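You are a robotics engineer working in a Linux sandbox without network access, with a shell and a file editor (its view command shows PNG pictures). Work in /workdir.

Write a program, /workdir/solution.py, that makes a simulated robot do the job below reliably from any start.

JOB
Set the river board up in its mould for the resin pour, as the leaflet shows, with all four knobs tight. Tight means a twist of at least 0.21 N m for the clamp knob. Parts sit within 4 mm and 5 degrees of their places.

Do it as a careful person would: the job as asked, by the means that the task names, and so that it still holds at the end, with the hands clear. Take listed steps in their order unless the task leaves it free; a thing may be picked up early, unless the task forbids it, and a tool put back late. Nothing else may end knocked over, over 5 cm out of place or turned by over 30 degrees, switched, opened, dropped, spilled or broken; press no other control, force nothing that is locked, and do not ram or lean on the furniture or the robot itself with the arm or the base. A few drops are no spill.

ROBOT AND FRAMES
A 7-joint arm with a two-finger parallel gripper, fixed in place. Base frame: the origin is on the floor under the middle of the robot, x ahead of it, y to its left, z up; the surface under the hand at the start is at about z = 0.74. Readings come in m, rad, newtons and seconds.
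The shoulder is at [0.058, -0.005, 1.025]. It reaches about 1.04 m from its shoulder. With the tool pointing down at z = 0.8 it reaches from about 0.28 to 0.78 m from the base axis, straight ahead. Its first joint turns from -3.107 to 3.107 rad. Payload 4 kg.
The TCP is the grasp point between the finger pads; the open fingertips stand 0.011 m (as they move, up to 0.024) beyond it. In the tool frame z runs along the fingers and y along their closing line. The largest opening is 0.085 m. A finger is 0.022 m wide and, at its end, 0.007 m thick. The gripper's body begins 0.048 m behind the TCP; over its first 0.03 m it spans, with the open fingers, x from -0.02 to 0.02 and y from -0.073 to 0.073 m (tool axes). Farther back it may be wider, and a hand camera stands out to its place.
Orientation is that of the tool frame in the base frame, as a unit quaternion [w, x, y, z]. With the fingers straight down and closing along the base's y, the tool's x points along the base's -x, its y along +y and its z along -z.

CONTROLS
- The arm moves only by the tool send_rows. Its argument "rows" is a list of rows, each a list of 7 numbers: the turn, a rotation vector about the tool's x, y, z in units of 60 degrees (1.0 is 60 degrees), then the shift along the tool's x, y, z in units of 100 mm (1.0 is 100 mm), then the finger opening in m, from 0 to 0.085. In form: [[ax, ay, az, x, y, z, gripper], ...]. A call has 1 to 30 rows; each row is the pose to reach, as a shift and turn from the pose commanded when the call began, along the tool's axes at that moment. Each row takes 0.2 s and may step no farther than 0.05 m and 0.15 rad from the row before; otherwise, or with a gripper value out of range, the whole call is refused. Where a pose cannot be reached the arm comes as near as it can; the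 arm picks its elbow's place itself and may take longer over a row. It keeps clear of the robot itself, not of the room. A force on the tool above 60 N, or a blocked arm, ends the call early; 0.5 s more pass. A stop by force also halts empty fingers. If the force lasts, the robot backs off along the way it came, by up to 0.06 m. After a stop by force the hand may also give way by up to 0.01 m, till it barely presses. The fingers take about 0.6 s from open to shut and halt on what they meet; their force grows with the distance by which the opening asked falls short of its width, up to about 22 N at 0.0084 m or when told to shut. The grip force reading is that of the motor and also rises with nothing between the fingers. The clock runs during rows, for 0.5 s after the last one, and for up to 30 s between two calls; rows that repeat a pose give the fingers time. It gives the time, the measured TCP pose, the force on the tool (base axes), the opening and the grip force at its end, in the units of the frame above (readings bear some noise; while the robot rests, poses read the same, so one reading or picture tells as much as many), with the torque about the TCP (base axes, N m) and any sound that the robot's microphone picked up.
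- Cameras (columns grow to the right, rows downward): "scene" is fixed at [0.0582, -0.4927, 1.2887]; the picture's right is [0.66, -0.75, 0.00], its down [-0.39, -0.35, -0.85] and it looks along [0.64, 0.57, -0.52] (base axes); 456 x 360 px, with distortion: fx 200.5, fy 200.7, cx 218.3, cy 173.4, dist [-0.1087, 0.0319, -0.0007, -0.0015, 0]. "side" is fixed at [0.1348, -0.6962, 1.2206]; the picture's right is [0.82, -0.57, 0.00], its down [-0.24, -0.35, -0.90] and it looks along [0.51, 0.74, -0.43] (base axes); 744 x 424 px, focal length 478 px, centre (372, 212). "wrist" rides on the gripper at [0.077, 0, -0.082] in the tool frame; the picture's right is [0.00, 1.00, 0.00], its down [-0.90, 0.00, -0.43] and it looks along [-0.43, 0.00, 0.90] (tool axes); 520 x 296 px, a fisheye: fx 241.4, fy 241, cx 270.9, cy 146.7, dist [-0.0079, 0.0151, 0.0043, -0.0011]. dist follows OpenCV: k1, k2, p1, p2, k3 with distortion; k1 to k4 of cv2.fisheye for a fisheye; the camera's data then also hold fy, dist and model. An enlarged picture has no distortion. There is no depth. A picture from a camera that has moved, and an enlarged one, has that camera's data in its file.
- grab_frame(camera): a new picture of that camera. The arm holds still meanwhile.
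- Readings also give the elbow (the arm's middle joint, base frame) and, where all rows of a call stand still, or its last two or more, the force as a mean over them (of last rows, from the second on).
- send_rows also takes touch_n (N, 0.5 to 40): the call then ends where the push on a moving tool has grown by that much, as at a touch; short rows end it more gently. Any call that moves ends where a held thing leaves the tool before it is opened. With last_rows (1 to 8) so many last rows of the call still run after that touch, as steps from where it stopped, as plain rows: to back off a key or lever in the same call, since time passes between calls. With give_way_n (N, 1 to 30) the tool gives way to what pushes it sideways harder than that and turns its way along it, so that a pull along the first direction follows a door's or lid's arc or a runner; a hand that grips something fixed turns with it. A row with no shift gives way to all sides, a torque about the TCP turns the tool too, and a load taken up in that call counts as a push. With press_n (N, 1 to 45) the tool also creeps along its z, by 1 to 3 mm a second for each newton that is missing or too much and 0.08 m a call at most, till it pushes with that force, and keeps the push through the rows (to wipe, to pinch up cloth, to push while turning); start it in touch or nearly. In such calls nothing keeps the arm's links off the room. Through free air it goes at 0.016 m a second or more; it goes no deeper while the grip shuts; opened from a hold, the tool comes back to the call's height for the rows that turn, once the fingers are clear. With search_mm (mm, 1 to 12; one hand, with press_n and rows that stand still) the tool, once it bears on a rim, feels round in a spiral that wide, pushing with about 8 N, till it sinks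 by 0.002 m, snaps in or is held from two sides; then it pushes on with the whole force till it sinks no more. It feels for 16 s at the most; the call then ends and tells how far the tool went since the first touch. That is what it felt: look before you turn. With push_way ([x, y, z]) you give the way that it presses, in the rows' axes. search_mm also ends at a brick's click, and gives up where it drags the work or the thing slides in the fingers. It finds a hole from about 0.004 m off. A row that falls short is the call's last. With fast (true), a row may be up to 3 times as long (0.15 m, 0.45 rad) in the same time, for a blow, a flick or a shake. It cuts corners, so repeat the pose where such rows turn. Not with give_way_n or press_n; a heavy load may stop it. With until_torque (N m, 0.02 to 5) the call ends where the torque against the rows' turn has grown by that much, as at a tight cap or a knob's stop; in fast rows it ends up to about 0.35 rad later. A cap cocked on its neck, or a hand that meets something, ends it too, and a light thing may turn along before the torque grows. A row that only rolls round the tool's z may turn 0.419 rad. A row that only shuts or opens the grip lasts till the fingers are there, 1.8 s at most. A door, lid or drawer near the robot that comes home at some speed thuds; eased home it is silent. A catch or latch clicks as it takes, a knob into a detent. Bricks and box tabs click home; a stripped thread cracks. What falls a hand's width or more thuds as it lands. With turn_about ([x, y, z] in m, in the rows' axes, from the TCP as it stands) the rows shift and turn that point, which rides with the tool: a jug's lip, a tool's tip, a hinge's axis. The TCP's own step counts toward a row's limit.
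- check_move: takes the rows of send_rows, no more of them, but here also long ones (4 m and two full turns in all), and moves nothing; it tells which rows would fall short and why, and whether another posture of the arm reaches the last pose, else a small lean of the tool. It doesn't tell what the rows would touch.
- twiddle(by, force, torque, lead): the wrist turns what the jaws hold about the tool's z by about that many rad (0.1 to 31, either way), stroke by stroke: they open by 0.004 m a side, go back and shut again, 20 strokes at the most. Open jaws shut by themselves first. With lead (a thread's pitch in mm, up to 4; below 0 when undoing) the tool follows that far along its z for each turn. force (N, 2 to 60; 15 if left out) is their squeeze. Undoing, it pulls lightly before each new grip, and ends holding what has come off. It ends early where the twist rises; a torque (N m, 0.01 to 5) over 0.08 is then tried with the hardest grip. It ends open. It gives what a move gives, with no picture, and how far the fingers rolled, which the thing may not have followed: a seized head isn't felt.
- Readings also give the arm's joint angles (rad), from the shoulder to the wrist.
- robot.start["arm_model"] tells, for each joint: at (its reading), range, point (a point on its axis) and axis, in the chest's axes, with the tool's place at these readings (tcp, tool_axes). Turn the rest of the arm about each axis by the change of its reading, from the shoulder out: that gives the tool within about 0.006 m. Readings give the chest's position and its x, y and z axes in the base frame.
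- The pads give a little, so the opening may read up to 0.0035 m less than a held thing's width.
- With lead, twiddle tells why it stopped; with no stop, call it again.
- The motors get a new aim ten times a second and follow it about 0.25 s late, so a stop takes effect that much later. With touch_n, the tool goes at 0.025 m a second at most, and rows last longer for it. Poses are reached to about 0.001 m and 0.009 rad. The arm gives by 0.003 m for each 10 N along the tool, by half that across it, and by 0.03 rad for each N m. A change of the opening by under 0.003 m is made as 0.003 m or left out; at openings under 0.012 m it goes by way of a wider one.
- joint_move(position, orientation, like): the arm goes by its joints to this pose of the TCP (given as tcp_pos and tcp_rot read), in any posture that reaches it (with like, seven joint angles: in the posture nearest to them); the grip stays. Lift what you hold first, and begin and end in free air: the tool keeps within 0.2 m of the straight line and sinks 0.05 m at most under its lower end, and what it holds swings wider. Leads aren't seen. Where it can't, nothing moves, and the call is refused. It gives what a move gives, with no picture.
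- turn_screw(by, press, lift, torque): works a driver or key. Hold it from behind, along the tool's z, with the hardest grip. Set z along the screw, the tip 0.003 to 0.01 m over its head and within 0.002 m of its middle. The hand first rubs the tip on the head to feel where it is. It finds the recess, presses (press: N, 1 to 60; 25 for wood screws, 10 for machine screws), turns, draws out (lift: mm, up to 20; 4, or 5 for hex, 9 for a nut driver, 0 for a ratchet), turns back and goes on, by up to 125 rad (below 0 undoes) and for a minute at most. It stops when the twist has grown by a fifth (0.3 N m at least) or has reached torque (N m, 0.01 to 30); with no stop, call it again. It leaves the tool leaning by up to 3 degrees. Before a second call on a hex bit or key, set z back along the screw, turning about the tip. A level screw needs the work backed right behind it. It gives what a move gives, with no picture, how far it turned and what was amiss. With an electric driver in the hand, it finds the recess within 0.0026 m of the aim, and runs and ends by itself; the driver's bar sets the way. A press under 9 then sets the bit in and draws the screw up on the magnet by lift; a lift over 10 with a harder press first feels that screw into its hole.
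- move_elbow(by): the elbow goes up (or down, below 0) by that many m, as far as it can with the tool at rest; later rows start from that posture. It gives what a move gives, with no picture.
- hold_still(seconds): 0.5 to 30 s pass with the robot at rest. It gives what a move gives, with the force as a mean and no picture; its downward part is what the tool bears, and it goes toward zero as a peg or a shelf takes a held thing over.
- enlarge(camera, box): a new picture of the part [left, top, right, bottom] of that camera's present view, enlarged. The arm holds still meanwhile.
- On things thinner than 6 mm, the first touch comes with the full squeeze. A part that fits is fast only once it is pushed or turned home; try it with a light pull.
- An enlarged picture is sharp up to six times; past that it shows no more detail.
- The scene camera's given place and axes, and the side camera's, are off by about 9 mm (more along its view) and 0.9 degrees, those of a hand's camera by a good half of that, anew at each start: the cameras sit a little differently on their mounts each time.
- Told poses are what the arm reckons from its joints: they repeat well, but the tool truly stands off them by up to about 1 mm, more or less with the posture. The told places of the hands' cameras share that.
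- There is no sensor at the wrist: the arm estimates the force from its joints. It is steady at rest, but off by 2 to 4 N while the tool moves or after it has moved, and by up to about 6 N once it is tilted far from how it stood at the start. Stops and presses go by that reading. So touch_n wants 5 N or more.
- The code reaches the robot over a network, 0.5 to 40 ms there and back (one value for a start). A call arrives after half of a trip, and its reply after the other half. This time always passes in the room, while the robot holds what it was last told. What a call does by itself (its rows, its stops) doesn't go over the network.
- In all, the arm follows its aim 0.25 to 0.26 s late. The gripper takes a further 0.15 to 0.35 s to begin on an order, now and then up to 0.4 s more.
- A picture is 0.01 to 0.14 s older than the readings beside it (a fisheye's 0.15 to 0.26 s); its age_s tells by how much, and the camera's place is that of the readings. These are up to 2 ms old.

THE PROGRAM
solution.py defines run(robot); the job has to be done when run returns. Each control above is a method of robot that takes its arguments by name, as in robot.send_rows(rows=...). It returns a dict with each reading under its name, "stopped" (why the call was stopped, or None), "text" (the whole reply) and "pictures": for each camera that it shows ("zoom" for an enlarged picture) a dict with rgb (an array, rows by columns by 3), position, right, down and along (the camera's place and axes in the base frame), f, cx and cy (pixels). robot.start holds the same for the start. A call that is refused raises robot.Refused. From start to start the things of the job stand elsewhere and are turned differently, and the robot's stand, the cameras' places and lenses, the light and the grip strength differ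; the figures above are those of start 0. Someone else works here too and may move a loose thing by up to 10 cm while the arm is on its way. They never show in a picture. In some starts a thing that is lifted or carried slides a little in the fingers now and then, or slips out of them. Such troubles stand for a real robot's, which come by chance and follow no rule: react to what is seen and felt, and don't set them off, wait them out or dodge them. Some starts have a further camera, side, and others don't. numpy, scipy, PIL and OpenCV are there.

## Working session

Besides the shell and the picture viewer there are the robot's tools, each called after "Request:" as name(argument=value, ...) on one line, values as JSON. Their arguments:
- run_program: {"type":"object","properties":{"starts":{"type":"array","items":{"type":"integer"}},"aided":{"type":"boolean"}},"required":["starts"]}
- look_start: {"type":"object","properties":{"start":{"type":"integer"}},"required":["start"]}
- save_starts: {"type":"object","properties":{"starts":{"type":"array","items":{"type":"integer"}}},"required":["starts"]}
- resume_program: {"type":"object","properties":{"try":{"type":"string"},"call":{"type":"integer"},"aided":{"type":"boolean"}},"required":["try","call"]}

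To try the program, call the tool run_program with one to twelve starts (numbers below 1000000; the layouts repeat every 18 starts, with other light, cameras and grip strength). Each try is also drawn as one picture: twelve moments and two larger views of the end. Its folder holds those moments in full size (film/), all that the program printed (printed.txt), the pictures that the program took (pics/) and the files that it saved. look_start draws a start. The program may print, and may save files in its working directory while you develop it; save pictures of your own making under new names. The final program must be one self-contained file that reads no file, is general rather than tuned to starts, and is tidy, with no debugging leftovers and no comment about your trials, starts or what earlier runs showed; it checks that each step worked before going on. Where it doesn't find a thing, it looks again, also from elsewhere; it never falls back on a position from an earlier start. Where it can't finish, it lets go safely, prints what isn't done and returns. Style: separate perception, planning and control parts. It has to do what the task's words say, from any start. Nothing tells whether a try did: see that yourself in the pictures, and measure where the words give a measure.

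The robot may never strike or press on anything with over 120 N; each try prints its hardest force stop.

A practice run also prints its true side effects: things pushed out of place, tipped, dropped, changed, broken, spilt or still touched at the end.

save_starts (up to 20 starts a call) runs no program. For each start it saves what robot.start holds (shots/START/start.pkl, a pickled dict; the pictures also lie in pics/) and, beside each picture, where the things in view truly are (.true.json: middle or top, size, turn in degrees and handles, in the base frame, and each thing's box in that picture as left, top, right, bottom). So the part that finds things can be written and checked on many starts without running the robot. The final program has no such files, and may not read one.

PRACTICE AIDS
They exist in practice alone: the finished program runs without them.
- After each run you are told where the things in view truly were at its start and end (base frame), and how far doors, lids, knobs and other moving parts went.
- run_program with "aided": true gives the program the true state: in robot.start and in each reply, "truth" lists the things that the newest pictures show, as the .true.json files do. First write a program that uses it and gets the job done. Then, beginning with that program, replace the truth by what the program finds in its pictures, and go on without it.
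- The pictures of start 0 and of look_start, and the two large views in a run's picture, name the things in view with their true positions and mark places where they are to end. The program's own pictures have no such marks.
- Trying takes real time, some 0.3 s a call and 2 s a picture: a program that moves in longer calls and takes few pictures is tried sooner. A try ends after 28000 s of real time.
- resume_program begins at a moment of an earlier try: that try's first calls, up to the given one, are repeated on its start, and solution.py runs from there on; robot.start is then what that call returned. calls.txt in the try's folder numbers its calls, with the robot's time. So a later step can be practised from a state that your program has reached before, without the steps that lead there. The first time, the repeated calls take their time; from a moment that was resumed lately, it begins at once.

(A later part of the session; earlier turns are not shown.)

Request:
run_program(starts=[31,49,30,25,67,48,37,63,50,70,54,43])

```text
start 31: the program ran to its end; ended at 4012 s after 2265 calls; force stops 0; side effects: none; picture: runs/027_start31/film.png
truly, at the start (base frame, m): mould base middle [0.438, 0.23, 0.785], turned -89.0 degrees; long mould wall middle [0.433, 0.712, 0.749], turned 179.0 degrees; short mould wall middle [0.48, -0.088, 0.768], turned -90.0 degrees; hold-down bar middle [0.46, 0.022, 0.756], turned -90.0 degrees; long mould wall middle [0.487, 0.62, 0.768], turned -179.0 degrees; short mould wall middle [0.48, -0.143, 0.768], turned -90.0 degrees; hold-down bar middle [0.46, -0.033, 0.756], turned -90.0 degrees; dark wood slab middle [0.398, 0.558, 0.758], turned -1.0 degrees; pale wood slab middle [0.396, 0.463, 0.758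], turned -1.0 degrees; bow-tie key middle [0.289, 0.022, 0.763], turned -90.0 degrees; bow-tie key middle [0.289, -0.033, 0.763], turned -90.0 degrees; bow-tie key middle [0.341, -0.087, 0.763], turned 84.0 degrees; pressure pad middle [0.558, -0.219, 0.758], turned 71.0 degrees; pressure pad middle [0.496, -0.188, 0.758], turned 139.0 degrees; pressure pad middle [0.43, -0.202, 0.758], turned -90.0 degrees; pressure pad middle [0.364, -0.249, 0.752], turned -4.0 degrees
truly, at the end (base frame, m): mould base middle [0.438, 0.23, 0.785], turned -89.0 degrees; long mould wall middle [0.359, 0.229, 0.78], turned -89.0 degrees; short mould wall middle [0.437, 0.362, 0.78], turned -89.0 degrees; hold-down bar middle [0.46, 0.022, 0.756], turned -90.0 degrees; long mould wall middle [0.518, 0.232, 0.78], turned 91.0 degrees; short mould wall middle [0.44, 0.099, 0.78], turned -89.0 degrees; hold-down bar middle [0.439, 0.135, 0.808], turned -89.0 degrees; dark wood slab middle [0.396, 0.229, 0.77], turned -89.0 degrees; pale wood slab middle [0.481, 0.231, 0.77], turned -89.0 degrees; bow-tie key middle [0.445, 0.182, 0.775], turned -89.0 degrees; bow-tie key middle [0.441, 0.23, 0.775], turned -88.0 degrees; bow-tie key middle [0.436, 0.278, 0.775], turned 92.0 degrees; pressure pad middle [0.487, 0.136, 0.79], turned 99.0 degrees; pressure pad middle [0.394, 0.134, 0.79], turned -161.0 degrees; pressure pad middle [0.486, 0.327, 0.79], turned -55.0 degrees; pressure pad middle [0.391, 0.324, 0.79], turned -131.0 degrees
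Setback: no pad was found.
Setback: no pad was found.
Setback: no pad was found.
Setback: no pad was found.
Setback: no pad was found.
Setback: no pad was found.
Setback: no pad was found.
Setback: no pad was found.
Setback: no pad was found.
Setback: no pad was found.
Setback: no pad was found.
Setback: no pad was found.
Setback: no pad was found.
Not done: placing 1 of the pads; placing 1 of the bars; placing 4 of the knobs; tightening all four knobs
placed 13 clock 4012 real 7099 cpu 1398

start 49: the program ran to its end; ended at 2267 s after 854 calls; force stops 0; side effects: none; picture: runs/027_start49/film.png
truly, at the start (base frame, m): mould base middle [0.438, 0.23, 0.785], turned -89.0 degrees; long mould wall middle [0.433, 0.712, 0.749], turned 179.0 degrees; short mould wall middle [0.48, -0.088, 0.768], turned -90.0 degrees; hold-down bar middle [0.46, 0.022, 0.756], turned -90.0 degrees; long mould wall middle [0.487, 0.62, 0.768], turned -179.0 degrees; short mould wall middle [0.48, -0.143, 0.768], turned -90.0 degrees; hold-down bar middle [0.46, -0.033, 0.756], turned -90.0 degrees; dark wood slab middle [0.398, 0.558, 0.758], turned -1.0 degrees; pale wood slab middle [0.396, 0.463, 0.758], turned -1.0 degrees; bow-tie key middle [0.289, 0.022, 0.763], turned -90.0 degrees; bow-tie key middle [0.289, -0.033, 0.763], turned -90.0 degrees; bow-tie key middle [0.341, -0.087, 0.763], turned 84.0 degrees; pressure pad middle [0.558, -0.219, 0.758], turned 71.0 degrees; pressure pad middle [0.496, -0.188, 0.758], turned 139.0 degrees; pressure pad middle [0.43, -0.202, 0.758], turned -90.0 degrees; pressure pad middle [0.364, -0.249, 0.752], turned -4.0 degrees
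truly, at the end (base frame, m): mould base middle [0.438, 0.23, 0.785], turned -89.0 degrees; long mould wall middle [0.358, 0.229, 0.78], turned -89.0 degrees; short mould wall middle [0.437, 0.361, 0.78], turned -89.0 degrees; hold-down bar middle [0.439, 0.135, 0.808], turned -89.0 degrees; long mould wall middle [0.517, 0.231, 0.78], turned 91.0 degrees; short mould wall middle [0.44, 0.098, 0.78], turned -89.0 degrees; hold-down bar middle [0.437, 0.325, 0.808], turned -90.0 degrees; dark wood slab middle [0.395, 0.228, 0.77], turned -89.0 degrees; pale wood slab middle [0.479, 0.229, 0.77], turned -89.0 degrees; bow-tie key middle [0.443, 0.181, 0.775], turned -89.0 degrees; bow-tie key middle [0.439, 0.228, 0.775], turned -89.0 degrees; bow-tie key middle [0.433, 0.276, 0.775], turned 91.0 degrees; pressure pad middle [0.392, 0.135, 0.79], turned 102.0 degrees; pressure pad middle [0.484, 0.326, 0.79], turned -174.0 degrees; pressure pad middle [0.487, 0.136, 0.79], turned -54.0 degrees; pressure pad middle [0.389, 0.324, 0.79], turned -141.0 degrees
Setback: the long wall slipped out of the fingers.
Setback: the pad isn't where it was.
The board is set up and its knobs are tight.
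placed 19 clock 2267 real 5006 cpu 305

start 30: the program ran to its end; ended at 2293 s after 784 calls; force stops 0; side effects: none; picture: runs/027_start30/film.png
truly, at the start (base frame, m): mould base middle [0.497, 0.081, 0.785], turned -92.0 degrees; long mould wall middle [0.441, 0.512, 0.768], turned -2.0 degrees; short mould wall middle [0.722, -0.211, 0.76], turned 9.0 degrees; hold-down bar middle [0.51, -0.128, 0.756], turned -90.0 degrees; long mould wall middle [0.439, 0.463, 0.768], turned -2.0 degrees; short mould wall middle [0.53, -0.293, 0.768], turned -90.0 degrees; hold-down bar middle [0.51, -0.183, 0.756], turned -90.0 degrees; dark wood slab middle [0.437, 0.402, 0.758], turned -2.0 degrees; pale wood slab middle [0.416, 0.316, 0.758], turned 2.0 degrees; bow-tie key middle [0.296, -0.086, 0.76], turned 146.0 degrees; bow-tie key middle [0.339, -0.183, 0.763], turned -90.0 degrees; bow-tie key middle [0.376, -0.227, 0.763], turned -86.0 degrees; pressure pad middle [0.59, -0.352, 0.758], turned -90.0 degrees; pressure pad middle [0.535, -0.352, 0.758], turned -90.0 degrees; pressure pad middle [0.476, -0.334, 0.758], turned -87.0 degrees; pressure pad middle [0.26, -0.372, 0.752], turned -90.0 degrees
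truly, at the end (base frame, m): mould base middle [0.497, 0.081, 0.785], turned -92.0 degrees; long mould wall middle [0.576, 0.078, 0.78], turned 88.0 degrees; short mould wall middle [0.492, -0.051, 0.78], turned 88.0 degrees; hold-down bar middle [0.493, -0.014, 0.808], turned -92.0 degrees; long mould wall middle [0.417, 0.083, 0.78], turned -92.0 degrees; short mould wall middle [0.501, 0.211, 0.78], turned -92.0 degrees; hold-down bar middle [0.499, 0.175, 0.808], turned -92.0 degrees; dark wood slab middle [0.453, 0.08, 0.77], turned -92.0 degrees; pale wood slab middle [0.539, 0.079, 0.77], turned -92.0 degrees; bow-tie key middle [0.499, 0.079, 0.775], turned 89.0 degrees; bow-tie key middle [0.502, 0.031, 0.775], turned -91.0 degrees; bow-tie key middle [0.496, 0.128, 0.775], turned -91.0 degrees; pressure pad middle [0.542, -0.016, 0.79], turned -62.0 degrees; pressure pad middle [0.548, 0.173, 0.79], turned -33.0 degrees; pressure pad middle [0.447, -0.014, 0.79], turned -50.0 degrees; pressure pad middle [0.452, 0.176, 0.79], turned 125.0 degrees
Setback: the pale slab isn't where it was.
The board is set up and its knobs are tight.
placed 19 clock 2293 real 5411 cpu 324

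start 25: the program ran to its end; ended at 2019 s after 718 calls; force stops 0; side effects: none; picture: runs/027_start25/film.png
truly, at the start (base frame, m): mould base middle [0.492, 0.084, 0.785], turned -91.0 degrees; long mould wall middle [0.45, 0.512, 0.768], turned 0.0 degrees; short mould wall middle [0.591, -0.26, 0.768], turned -92.0 degrees; hold-down bar middle [0.503, -0.125, 0.756], turned -91.0 degrees; long mould wall middle [0.45, 0.463, 0.768], turned 0.0 degrees; short mould wall middle [0.521, -0.291, 0.768], turned -91.0 degrees; hold-down bar middle [0.502, -0.18, 0.756], turned -91.0 degrees; dark wood slab middle [0.45, 0.402, 0.758], turned 0.0 degrees; pale wood slab middle [0.45, 0.307, 0.758], turned 0.0 degrees; bow-tie key middle [0.305, -0.095, 0.762], turned 140.0 degrees; bow-tie key middle [0.331, -0.178, 0.763], turned -91.0 degrees; bow-tie key middle [0.383, -0.227, 0.763], turned 101.0 degrees; pressure pad middle [0.58, -0.35, 0.758], turned -91.0 degrees; pressure pad middle [0.525, -0.35, 0.758], turned -91.0 degrees; pressure pad middle [0.47, -0.349, 0.758], turned -91.0 degrees; pressure pad middle [0.411, -0.366, 0.758], turned 153.0 degrees
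truly, at the end (base frame, m): mould base middle [0.492, 0.084, 0.785], turned -91.0 degrees; long mould wall middle [0.413, 0.085, 0.78], turned -91.0 degrees; short mould wall middle [0.494, 0.215, 0.78], turned -91.0 degrees; hold-down bar middle [0.494, 0.179, 0.808], turned -91.0 degrees; long mould wall middle [0.572, 0.082, 0.78], turned 89.0 degrees; short mould wall middle [0.49, -0.048, 0.78], turned -91.0 degrees; hold-down bar middle [0.491, -0.011, 0.808], turned -91.0 degrees; dark wood slab middle [0.449, 0.085, 0.77], turned -91.0 degrees; pale wood slab middle [0.533, 0.082, 0.77], turned -90.0 degrees; bow-tie key middle [0.494, 0.084, 0.775], turned 88.0 degrees; bow-tie key middle [0.497, 0.035, 0.775], turned -92.0 degrees; bow-tie key middle [0.488, 0.131, 0.775], turned 88.0 degrees; pressure pad middle [0.537, -0.012, 0.79], turned -54.0 degrees; pressure pad middle [0.54, 0.179, 0.79], turned -34.0 degrees; pressure pad middle [0.447, 0.181, 0.79], turned -56.0 degrees; pressure pad middle [0.443, -0.009, 0.79], turned -161.0 degrees
Setback: the pad isn't where it was.
The board is set up and its knobs are tight.
placed 19 clock 2019 real 4530 cpu 196

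start 67: the program ran to its end; ended at 2255 s after 859 calls; force stops 0; side effects: none; picture: runs/027_start67/film.png
truly, at the start (base frame, m): mould base middle [0.438, 0.23, 0.785], turned -89.0 degrees; long mould wall middle [0.433, 0.712, 0.749], turned 179.0 degrees; short mould wall middle [0.48, -0.088, 0.768], turned -90.0 degrees; hold-down bar middle [0.46, 0.022, 0.756], turned -90.0 degrees; long mould wall middle [0.487, 0.62, 0.768], turned -179.0 degrees; short mould wall middle [0.48, -0.143, 0.768], turned -90.0 degrees; hold-down bar middle [0.46, -0.033, 0.756], turned -90.0 degrees; dark wood slab middle [0.398, 0.558, 0.758], turned -1.0 degrees; pale wood slab middle [0.396, 0.463, 0.758], turned -1.0 degrees; bow-tie key middle [0.289, 0.022, 0.763], turned -90.0 degrees; bow-tie key middle [0.289, -0.033, 0.763], turned -90.0 degrees; bow-tie key middle [0.341, -0.087, 0.763], turned 84.0 degrees; pressure pad middle [0.558, -0.219, 0.758], turned 71.0 degrees; pressure pad middle [0.496, -0.188, 0.758], turned 139.0 degrees; pressure pad middle [0.43, -0.202, 0.758], turned -90.0 degrees; pressure pad middle [0.364, -0.249, 0.752], turned -4.0 degrees
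truly, at the end (base frame, m): mould base middle [0.438, 0.23, 0.785], turned -89.0 degrees; long mould wall middle [0.358, 0.229, 0.78], turned -89.0 degrees; short mould wall middle [0.436, 0.361, 0.78], turned -89.0 degrees; hold-down bar middle [0.438, 0.325, 0.808], turned -89.0 degrees; long mould wall middle [0.517, 0.231, 0.78], turned 91.0 degrees; short mould wall middle [0.439, 0.099, 0.78], turned -89.0 degrees; hold-down bar middle [0.439, 0.135, 0.808], turned -89.0 degrees; dark wood slab middle [0.395, 0.23, 0.77], turned -89.0 degrees; pale wood slab middle [0.481, 0.23, 0.77], turned -89.0 degrees; bow-tie key middle [0.435, 0.277, 0.775], turned -90.0 degrees; bow-tie key middle [0.441, 0.23, 0.775], turned -90.0 degrees; bow-tie key middle [0.445, 0.182, 0.775], turned 90.0 degrees; pressure pad middle [0.486, 0.135, 0.79], turned 98.0 degrees; pressure pad middle [0.391, 0.135, 0.79], turned 161.0 degrees; pressure pad middle [0.485, 0.325, 0.79], turned -65.0 degrees; pressure pad middle [0.389, 0.325, 0.79], turned 8.0 degrees
Setback: the long wall slipped out of the fingers.
The board is set up and its knobs are tight.
placed 19 clock 2255 real 5071 cpu 281

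start 48: the program ran to its end; ended at 4817 s after 1981 calls; force stops 0; side effects: none; picture: runs/027_start48/film.png
truly, at the start (base frame, m): mould base middle [0.497, 0.081, 0.785], turned -92.0 degrees; long mould wall middle [0.441, 0.512, 0.768], turned -2.0 degrees; short mould wall middle [0.722, -0.211, 0.76], turned 9.0 degrees; hold-down bar middle [0.51, -0.128, 0.756], turned -90.0 degrees; long mould wall middle [0.439, 0.463, 0.768], turned -2.0 degrees; short mould wall middle [0.53, -0.293, 0.768], turned -90.0 degrees; hold-down bar middle [0.51, -0.183, 0.756], turned -90.0 degrees; dark wood slab middle [0.437, 0.402, 0.758], turned -2.0 degrees; pale wood slab middle [0.416, 0.316, 0.758], turned 2.0 degrees; bow-tie key middle [0.296, -0.086, 0.76], turned 146.0 degrees; bow-tie key middle [0.339, -0.183, 0.763], turned -90.0 degrees; bow-tie key middle [0.376, -0.227, 0.763], turned -86.0 degrees; pressure pad middle [0.59, -0.352, 0.758], turned -90.0 degrees; pressure pad middle [0.535, -0.352, 0.758], turned -90.0 degrees; pressure pad middle [0.476, -0.334, 0.758], turned -87.0 degrees; pressure pad middle [0.26, -0.372, 0.752], turned -90.0 degrees
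truly, at the end (base frame, m): mould base middle [0.497, 0.081, 0.785], turned -92.0 degrees; long mould wall middle [0.576, 0.078, 0.78], turned 88.0 degrees; short mould wall middle [0.722, -0.211, 0.76], turned 9.0 degrees; hold-down bar middle [0.51, -0.128, 0.756], turned -90.0 degrees; long mould wall middle [0.36, 0.5, 0.898], turned -86.0 degrees; short mould wall middle [0.53, -0.293, 0.768], turned -90.0 degrees; hold-down bar middle [0.51, -0.183, 0.756], turned -90.0 degrees; dark wood slab middle [0.438, 0.384, 0.758], turned 1.0 degrees; pale wood slab middle [0.416, 0.316, 0.758], turned 2.0 degrees; bow-tie key middle [0.296, -0.086, 0.76], turned 146.0 degrees; bow-tie key middle [0.339, -0.183, 0.763], turned -90.0 degrees; bow-tie key middle [0.376, -0.227, 0.763], turned -86.0 degrees; pressure pad middle [0.59, -0.352, 0.758], turned -90.0 degrees; pressure pad middle [0.535, -0.352, 0.758], turned -90.0 degrees; pressure pad middle [0.476, -0.334, 0.758], turned -87.0 degrees; pressure pad middle [0.26, -0.372, 0.752], turned -90.0 degrees
Setback: the long wall slipped out of the fingers.
Setback: the long wall slipped out of the fingers.
Setback: the long wall slipped out of the fingers.
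Setback: no long wall was found.
Setback: no long wall was found.
Setback: no long wall was found.
Setback: no long wall was found.
Setback: no long wall was found.
Setback: no long wall was found.
Setback: no long wall was found.
Setback: no long wall was found.
Setback: no long wall was found.
Setback: no long wall was found.
Setback: no long wall was found.
Setback: no long wall was found.
Setback: no long wall was found.
Not done: placing 1 of the long walls; placing 2 of the short walls; placing 2 of the slabs; placing 3 of the keys; placing 4 of the pads; placing 2 of the bars; placing 4 of the knobs; tightening all four knobs
placed 1 clock 4817 real 8804 cpu 3256

start 37: the program ran to its end; ended at 2191 s after 809 calls; force stops 0; side effects: none; picture: runs/027_start37/film.png
truly, at the start (base frame, m): mould base middle [0.63, 0.03, 0.785], turned -90.0 degrees; long mould wall middle [0.574, 0.458, 0.768], turned 2.0 degrees; short mould wall middle [0.681, -0.287, 0.768], turned -90.0 degrees; hold-down bar middle [0.661, -0.177, 0.756], turned -90.0 degrees; long mould wall middle [0.575, 0.409, 0.768], turned 2.0 degrees; short mould wall middle [0.681, -0.342, 0.768], turned -90.0 degrees; hold-down bar middle [0.661, -0.232, 0.756], turned -90.0 degrees; dark wood slab middle [0.577, 0.348, 0.758], turned 2.0 degrees; pale wood slab middle [0.579, 0.253, 0.758], turned 2.0 degrees; bow-tie key middle [0.425, -0.128, 0.752], turned 120.0 degrees; bow-tie key middle [0.49, -0.233, 0.763], turned -90.0 degrees; bow-tie key middle [0.49, -0.288, 0.763], turned -90.0 degrees; pressure pad middle [0.741, -0.401, 0.758], turned -90.0 degrees; pressure pad middle [0.702, -0.449, 0.752], turned -176.0 degrees; pressure pad middle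 [0.631, -0.401, 0.758], turned -90.0 degrees; pressure pad middle [0.569, -0.38, 0.758], turned -59.0 degrees
truly, at the end (base frame, m): mould base middle [0.63, 0.03, 0.785], turned -90.0 degrees; long mould wall middle [0.55, 0.03, 0.78], turned -90.0 degrees; short mould wall middle [0.63, -0.102, 0.78], turned -90.0 degrees; hold-down bar middle [0.631, 0.125, 0.808], turned -90.0 degrees; long mould wall middle [0.709, 0.03, 0.78], turned 90.0 degrees; short mould wall middle [0.629, 0.161, 0.78], turned -90.0 degrees; hold-down bar middle [0.63, -0.065, 0.808], turned -90.0 degrees; dark wood slab middle [0.588, 0.029, 0.77], turned -90.0 degrees; pale wood slab middle [0.673, 0.03, 0.77], turned -90.0 degrees; bow-tie key middle [0.637, -0.019, 0.775], turned -89.0 degrees; bow-tie key middle [0.633, 0.029, 0.775], turned -89.0 degrees; bow-tie key middle [0.627, 0.077, 0.775], turned -90.0 degrees; pressure pad middle [0.677, -0.065, 0.79], turned -81.0 degrees; pressure pad middle [0.583, 0.124, 0.79], turned 24.0 degrees; pressure pad middle [0.677, 0.125, 0.79], turned -55.0 degrees; pressure pad middle [0.583, -0.066, 0.79], turned -24.0 degrees
The board is set up and its knobs are tight.
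placed 19 clock 2191 real 4950 cpu 264

start 63: the program ran to its end; ended at 4009 s after 1558 calls; force stops 0; side effects: none; picture: runs/027_start63/film.png
truly, at the start (base frame, m): mould base middle [0.613, 0.232, 0.785], turned -88.0 degrees; long mould wall middle [0.55, 0.662, 0.768], turned 0.0 degrees; short mould wall middle [0.63, -0.088, 0.768], turned -90.0 degrees; hold-down bar middle [0.61, 0.022, 0.756], turned -90.0 degrees; long mould wall middle [0.526, 0.616, 0.768], turned -178.0 degrees; short mould wall middle [0.63, -0.143, 0.768], turned -90.0 degrees; hold-down bar middle [0.61, -0.033, 0.756], turned -90.0 degrees; dark wood slab middle [0.55, 0.552, 0.758], turned 0.0 degrees; pale wood slab middle [0.55, 0.457, 0.758], turned 0.0 degrees; bow-tie key middle [0.393, 0.069, 0.76], turned 30.0 degrees; bow-tie key middle [0.4, -0.028, 0.763], turned -93.0 degrees; bow-tie key middle [0.439, -0.088, 0.763], turned -90.0 degrees; pressure pad middle [0.726, -0.186, 0.754], turned -110.0 degrees; pressure pad middle [0.635, -0.202, 0.758], turned -90.0 degrees; pressure pad middle [0.58, -0.202, 0.758], turned -90.0 degrees; pressure pad middle [0.525, -0.202, 0.758], turned -90.0 degrees
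truly, at the end (base frame, m): mould base middle [0.613, 0.232, 0.785], turned -88.0 degrees; long mould wall middle [0.55, 0.662, 0.768], turned 0.0 degrees; short mould wall middle [0.63, -0.088, 0.768], turned -90.0 degrees; hold-down bar middle [0.61, 0.022, 0.756], turned -90.0 degrees; long mould wall middle [0.526, 0.616, 0.768], turned -178.0 degrees; short mould wall middle [0.63, -0.143, 0.768], turned -90.0 degrees; hold-down bar middle [0.61, -0.033, 0.756], turned -90.0 degrees; dark wood slab middle [0.55, 0.552, 0.758], turned 0.0 degrees; pale wood slab middle [0.55, 0.457, 0.758], turned 0.0 degrees; bow-tie key middle [0.393, 0.069, 0.76], turned 30.0 degrees; bow-tie key middle [0.4, -0.028, 0.763], turned -93.0 degrees; bow-tie key middle [0.439, -0.088, 0.763], turned -90.0 degrees; pressure pad middle [0.726, -0.186, 0.754], turned -110.0 degrees; pressure pad middle [0.635, -0.202, 0.758], turned -90.0 degrees; pressure pad middle [0.58, -0.202, 0.758], turned -90.0 degrees; pressure pad middle [0.525, -0.202, 0.758], turned -90.0 degrees
Setback: no long wall was found.
Setback: no long wall was found.
Setback: no long wall was found.
Setback: no long wall was found.
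Setback: no long wall was found.
Setback: no long wall was found.
Setback: no long wall was found.
Setback: no long wall was found.
Setback: no long wall was found.
Setback: no long wall was found.
Setback: no long wall was found.
Setback: no long wall was found.
Setback: no long wall was found.
Setback: no long wall was found.
Not done: placing 2 of the long walls; placing 2 of the short walls; placing 2 of the slabs; placing 3 of the keys; placing 4 of the pads; placing 2 of the bars; placing 4 of the knobs; tightening all four knobs
placed 0 clock 4009 real 7129 cpu 2471

start 50: the program ran to its end; ended at 2210 s after 761 calls; force stops 0; side effects: none; picture: runs/027_start50/film.png
truly, at the start (base frame, m): mould base middle [0.501, 0.086, 0.785], turned 0.0 degrees; long mould wall middle [0.484, 0.507, 0.768], turned -2.0 degrees; short mould wall middle [0.796, -0.202, 0.76], turned -153.0 degrees; hold-down bar middle [0.56, -0.128, 0.756], turned -90.0 degrees; long mould wall middle [0.482, 0.458, 0.768], turned -2.0 degrees; short mould wall middle [0.58, -0.293, 0.768], turned -90.0 degrees; hold-down bar middle [0.56, -0.183, 0.756], turned -90.0 degrees; dark wood slab middle [0.479, 0.397, 0.758], turned -2.0 degrees; pale wood slab middle [0.475, 0.302, 0.758], turned -2.0 degrees; bow-tie key middle [0.389, -0.128, 0.763], turned -90.0 degrees; bow-tie key middle [0.342, -0.288, 0.763], turned 84.0 degrees; bow-tie key middle [0.389, -0.238, 0.763], turned -90.0 degrees; pressure pad middle [0.663, -0.372, 0.758], turned -88.0 degrees; pressure pad middle [0.585, -0.352, 0.758], turned -90.0 degrees; pressure pad middle [0.54, -0.373, 0.758], turned -121.0 degrees; pressure pad middle [0.475, -0.352, 0.758], turned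 -90.0 degrees
truly, at the end (base frame, m): mould base middle [0.501, 0.086, 0.785], turned 0.0 degrees; long mould wall middle [0.501, 0.165, 0.78], turned -180.0 degrees; short mould wall middle [0.37, 0.086, 0.78], turned 180.0 degrees; hold-down bar middle [0.596, 0.087, 0.808], turned 0.0 degrees; long mould wall middle [0.501, 0.006, 0.78], turned 0.0 degrees; short mould wall middle [0.632, 0.085, 0.78], turned 0.0 degrees; hold-down bar middle [0.406, 0.085, 0.808], turned 0.0 degrees; dark wood slab middle [0.501, 0.042, 0.77], turned 0.0 degrees; pale wood slab middle [0.502, 0.128, 0.77], turned 0.0 degrees; bow-tie key middle [0.55, 0.091, 0.775], turned -1.0 degrees; bow-tie key middle [0.454, 0.081, 0.775], turned 179.0 degrees; bow-tie key middle [0.501, 0.088, 0.775], turned 0.0 degrees; pressure pad middle [0.407, 0.038, 0.79], turned 31.0 degrees; pressure pad middle [0.597, 0.132, 0.79], turned 37.0 degrees; pressure pad middle [0.597, 0.038, 0.79], turned 2.0 degrees; pressure pad middle [0.407, 0.133, 0.79], turned 33.0 degrees
Setback: the key isn't where it was.
Setback: the bar didn't go in.
The board is set up and its knobs are tight.
placed 19 clock 2210 real 4939 cpu 187

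start 70: the program ran to its end; ended at 1962 s after 680 calls; force stops 0; side effects: none; picture: runs/027_start70/film.png
truly, at the start (base frame, m): mould base middle [0.58, 0.23, 0.785], turned -90.0 degrees; long mould wall middle [0.573, 0.694, 0.766], turned -16.0 degrees; short mould wall middle [0.829, -0.102, 0.76], turned -17.0 degrees; hold-down bar middle [0.61, 0.022, 0.756], turned -90.0 degrees; long mould wall middle [0.55, 0.613, 0.768], turned 0.0 degrees; short mould wall middle [0.63, -0.143, 0.768], turned -90.0 degrees; hold-down bar middle [0.61, -0.033, 0.756], turned -90.0 degrees; dark wood slab middle [0.55, 0.552, 0.758], turned 0.0 degrees; pale wood slab middle [0.55, 0.457, 0.758], turned 0.0 degrees; bow-tie key middle [0.426, 0.084, 0.759], turned -171.0 degrees; bow-tie key middle [0.439, -0.033, 0.763], turned -90.0 degrees; bow-tie key middle [0.478, -0.078, 0.763], turned 99.0 degrees; pressure pad middle [0.724, -0.196, 0.754], turned 153.0 degrees; pressure pad middle [0.635, -0.202, 0.758], turned -90.0 degrees; pressure pad middle [0.58, -0.202, 0.758], turned -90.0 degrees; pressure pad middle [0.534, -0.193, 0.758], turned 82.0 degrees
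truly, at the end (base frame, m): mould base middle [0.58, 0.23, 0.785], turned -90.0 degrees; long mould wall middle [0.659, 0.231, 0.78], turned 90.0 degrees; short mould wall middle [0.58, 0.099, 0.78], turned 90.0 degrees; hold-down bar middle [0.579, 0.326, 0.808], turned -90.0 degrees; long mould wall middle [0.5, 0.231, 0.78], turned -90.0 degrees; short mould wall middle [0.579, 0.362, 0.78], turned -90.0 degrees; hold-down bar middle [0.58, 0.136, 0.808], turned -90.0 degrees; dark wood slab middle [0.536, 0.23, 0.77], turned -90.0 degrees; pale wood slab middle [0.622, 0.231, 0.77], turned -90.0 degrees; bow-tie key middle [0.577, 0.278, 0.775], turned -89.0 degrees; bow-tie key middle [0.581, 0.23, 0.775], turned -90.0 degrees; bow-tie key middle [0.585, 0.182, 0.775], turned 91.0 degrees; pressure pad middle [0.533, 0.326, 0.79], turned -59.0 degrees; pressure pad middle [0.533, 0.136, 0.79], turned -55.0 degrees; pressure pad middle [0.628, 0.326, 0.79], turned -62.0 degrees; pressure pad middle [0.627, 0.136, 0.79], turned 108.0 degrees
The board is set up and its knobs are tight.
placed 19 clock 1962 real 4480 cpu 181

start 54: the program ran to its end; ended at 2020 s after 682 calls; force stops 0; side effects: none; picture: runs/027_start54/film.png
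truly, at the start (base frame, m): mould base middle [0.651, 0.084, 0.785], turned -91.0 degrees; long mould wall middle [0.61, 0.515, 0.768], turned -1.0 degrees; short mould wall middle [0.68, -0.238, 0.768], turned -90.0 degrees; hold-down bar middle [0.66, -0.128, 0.756], turned -90.0 degrees; long mould wall middle [0.609, 0.466, 0.768], turned -1.0 degrees; short mould wall middle [0.68, -0.293, 0.768], turned -90.0 degrees; hold-down bar middle [0.66, -0.183, 0.756], turned -90.0 degrees; dark wood slab middle [0.607, 0.404, 0.758], turned -1.0 degrees; pale wood slab middle [0.605, 0.31, 0.758], turned -1.0 degrees; bow-tie key middle [0.489, -0.128, 0.763], turned -90.0 degrees; bow-tie key middle [0.489, -0.183, 0.763], turned -90.0 degrees; bow-tie key middle [0.489, -0.238, 0.763], turned -90.0 degrees; pressure pad middle [0.745, -0.328, 0.758], turned 8.0 degrees; pressure pad middle [0.685, -0.352, 0.758], turned -90.0 degrees; pressure pad middle [0.63, -0.352, 0.758], turned -90.0 degrees; pressure pad middle [0.575, -0.352, 0.758], turned -90.0 degrees
truly, at the end (base frame, m): mould base middle [0.651, 0.084, 0.785], turned -91.0 degrees; long mould wall middle [0.572, 0.085, 0.78], turned -91.0 degrees; short mould wall middle [0.648, -0.047, 0.78], turned -91.0 degrees; hold-down bar middle [0.652, 0.179, 0.808], turned -91.0 degrees; long mould wall middle [0.731, 0.083, 0.78], turned 89.0 degrees; short mould wall middle [0.654, 0.215, 0.78], turned -91.0 degrees; hold-down bar middle [0.65, -0.011, 0.808], turned -91.0 degrees; dark wood slab middle [0.608, 0.084, 0.77], turned -91.0 degrees; pale wood slab middle [0.694, 0.083, 0.77], turned -91.0 degrees; bow-tie key middle [0.654, 0.083, 0.775], turned -91.0 degrees; bow-tie key middle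 [0.649, 0.131, 0.775], turned -90.0 degrees; bow-tie key middle [0.656, 0.035, 0.775], turned -91.0 degrees; pressure pad middle [0.604, 0.179, 0.79], turned 33.0 degrees; pressure pad middle [0.697, -0.012, 0.79], turned -59.0 degrees; pressure pad middle [0.602, -0.011, 0.79], turned -54.0 degrees; pressure pad middle [0.7, 0.178, 0.79], turned -52.0 degrees
The board is set up and its knobs are tight.
placed 19 clock 2020 real 4684 cpu 171

start 43: the program ran to its end; ended at 2072 s after 717 calls; force stops 0; side effects: none; picture: runs/027_start43/film.png
truly, at the start (base frame, m): mould base middle [0.492, 0.084, 0.785], turned -91.0 degrees; long mould wall middle [0.45, 0.512, 0.768], turned 0.0 degrees; short mould wall middle [0.591, -0.26, 0.768], turned -92.0 degrees; hold-down bar middle [0.503, -0.125, 0.756], turned -91.0 degrees; long mould wall middle [0.45, 0.463, 0.768], turned 0.0 degrees; short mould wall middle [0.521, -0.291, 0.768], turned -91.0 degrees; hold-down bar middle [0.502, -0.18, 0.756], turned -91.0 degrees; dark wood slab middle [0.45, 0.402, 0.758], turned 0.0 degrees; pale wood slab middle [0.45, 0.307, 0.758], turned 0.0 degrees; bow-tie key middle [0.305, -0.095, 0.762], turned 140.0 degrees; bow-tie key middle [0.331, -0.178, 0.763], turned -91.0 degrees; bow-tie key middle [0.383, -0.227, 0.763], turned 101.0 degrees; pressure pad middle [0.58, -0.35, 0.758], turned -91.0 degrees; pressure pad middle [0.525, -0.35, 0.758], turned -91.0 degrees; pressure pad middle [0.47, -0.349, 0.758], turned -91.0 degrees; pressure pad middle [0.411, -0.366, 0.758], turned 153.0 degrees
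truly, at the end (base frame, m): mould base middle [0.492, 0.085, 0.785], turned -91.0 degrees; long mould wall middle [0.413, 0.086, 0.78], turned -91.0 degrees; short mould wall middle [0.495, 0.216, 0.78], turned -91.0 degrees; hold-down bar middle [0.491, -0.011, 0.808], turned -91.0 degrees; long mould wall middle [0.572, 0.083, 0.78], turned 89.0 degrees; short mould wall middle [0.491, -0.046, 0.78], turned -91.0 degrees; hold-down bar middle [0.494, 0.18, 0.808], turned -91.0 degrees; dark wood slab middle [0.449, 0.087, 0.77], turned -91.0 degrees; pale wood slab middle [0.535, 0.084, 0.77], turned -91.0 degrees; bow-tie key middle [0.496, 0.086, 0.775], turned 88.0 degrees; bow-tie key middle [0.491, 0.134, 0.775], turned -91.0 degrees; bow-tie key middle [0.499, 0.038, 0.775], turned 88.0 degrees; pressure pad middle [0.539, -0.01, 0.79], turned -64.0 degrees; pressure pad middle [0.542, 0.179, 0.79], turned -57.0 degrees; pressure pad middle [0.444, -0.008, 0.79], turned -46.0 degrees; pressure pad middle [0.447, 0.181, 0.79], turned -156.0 degrees
Setback: the key doesn't sit fast in its place.
Setback: the key doesn't sit fast in its place.
Setback: the bar isn't where it was.
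The board is set up and its knobs are tight.
placed 19 clock 2072 real 4838 cpu 241
```

```bash
cd /workdir && grep -v ' \. ' runs/027_start63/log.txt | cut -c1-260 | head -50
```

```text
   0    0.0  > explore [] 
   0    0.0   > unwind [] 
   2   10.8   > survey [0] 
  23   34.1   < search base -> [base(609.6 234.4 754.8 | 92.4 -0.1 0.0)q0.76] 2.1s
  29   55.3   < calibrate  -> base(611.6 231.8 759.5 | 92.4 -0.0 0.0)q0.87 
  29   55.3  < search long wall -> [] 42.2s
  29   55.3  < search pale slab -> [pale slab(549.1 461.9 758.5 | 0.0 -0.0 -0.0)q0.80] 6.5s
  29   55.3  < search dark slab -> [dark slab(549.2 546.9 758.1 | -0.1 0.0 -0.0)q0.78] 6.5s
  29   55.3  < search bar -> [bar(608.8 22.5 756.3 | 0.0 -0.0 -0.0)q0.78 bar(608.7 -32.5 756.1 | -0.0 -0.0 -0.0)q0.71] 5.1s
  29   55.3  < search short wall -> [short wall(628.8 -87.5 768.4 | -0.0 -0.0 -0.1)q0.72 short wall(628.6 -142.2 768.4 | 0.1 -0.0 0.0)q0.67] 3.6s
  29   55.3  < search key -> [key(438.0 -87.5 763.9 | 0.1 0.0 -0.1)q0.85 key(399.1 -27.5 764.0 | 176.6 -0.0 0.0)q0.81 key(392.1 68.6 761.5 | 120.6 6.3 3.6)q0.80] 3.3s
  29   55.3  < search pad -> [pad(578.9 -201.4 758.3 | -6.5 -0.0 -0.0)q0.81 pad(633.9 -201.1 758.3 | -4.4 -0.0 -0.0)q0.80 pad(523.9 -201.3 758.4 | 0.9 0.0 -0.0)q0.80 pad(724.4 -185.9 754.1 | -5.8 24.0 -2.4)q0.69] 2.8s
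  29   55.3  < search knob -> [knob(516.9 -103.4 761.3 | 3.5 -0.0 -0.0)q0.79 knob(468.9 -201.4 761.5 | 6.6 -0.0 -0.0)q0.79 knob(468.9 -141.5 761.4 | 0.7 -0.0 -0.0)q0.75 knob(357.5 -188.4 755.1 | -170.9 -90.0 169.4)q0.56] 36.8s
  29   55.3  > fill [slot long wall[ 0. 79.]] 
  29   55.3   > survey [-4] 
  50  111.8   review [v32 v35 v38 v41 v44 v47 v50] None gone [] 1.2s
  50  111.8   < search long wall -> [long wall(714.9 623.3 767.0 | 2.1 0.0 0.0)q0.40] 26.3s
  50  111.8   > inspect [long wall(714.9 623.3 767.0 | 2.1 0.0 0.0)q0.40 0] 
  56  147.1    < search long wall -> [] 10.4s
  56  147.1    review [v53 v56] long wall(714.8 623.3 767.2 | 2.3 0.0 0.0)q0.23 gone [long wall(714.8 623.3 767.2 | 2.3 0.0 0.0)q0.23] 11.9s
  56  147.1   > survey [8] 
  78  187.6   review [v60 v63 v66 v69 v72 v75 v78] None gone [] 1.1s
  78  187.6   < search long wall -> [] 38.2s
  78  187.6   > survey [-12] 
 101  244.8   review [v81 v85 v89 v92 v95 v98 v101] None gone [] 1.5s
 101  244.8   < search long wall -> [long wall(714.9 624.2 767.0 | 2.3 0.0 -0.0)q0.41] 25.9s
 101  244.8   > inspect [long wall(714.9 624.2 767.0 | 2.3 0.0 -0.0)q0.41 0] 
 107  280.9    < search long wall -> [] 10.8s
 107  280.9    review [v104 v107] long wall(714.7 623.1 767.0 | -177.7 -0.0 -0.0)q0.24 gone [long wall(714.7 623.1 767.0 | -177.7 -0.0 -0.0)q0.24] 12.7s
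 107  280.9   > survey [16] 
 129  324.1   review [v111 v114 v117 v120 v123 v126 v129] None gone [] 1.5s
 129  324.1   < search long wall -> [] 43.4s
 129  324.1  ! fill no long wall was found
 129  324.1  > recover [] 
 129  324.1  > fill [slot long wall[ 0. 79.]] 
 129  324.1   > survey [0] 
 152  383.3   review [v132 v136 v140 v143 v146 v149 v152] None gone [] 2.0s
 152  383.3   < search long wall -> [] 29.6s
 152  383.3   > survey [4] 
 173  439.1   review [v155 v158 v161 v164 v167 v170 v173] None gone [] 1.4s
 173  439.1   < search long wall -> [long wall(716.6 621.4 776.8 | 1.2 -5.1 0.2)q0.37] 37.0s
 173  439.1   > inspect [long wall(716.6 621.4 776.8 | 1.2 -5.1 0.2)q0.37 0] 
 179  476.3    < search long wall -> [] 11.2s
 179  476.3    review [v176 v179] long wall(714.7 623.1 767.1 | -177.7 -0.0 -0.0)q0.23 gone [long wall(714.7 623.1 767.1 | -177.7 -0.0 -0.0)q0.23] 13.1s
 179  476.3   > survey [-8] 
 201  521.6   review [v183 v186 v189 v192 v195 v198 v201] None gone [] 1.6s
 201  521.6   < search long wall -> [] 28.1s
 201  521.6   > survey [12] 
 222  576.4   review [v204 v207 v210 v213 v216 v219 v222] None gone [] 1.0s
 222  576.4   < search long wall -> [] 44.3s
```

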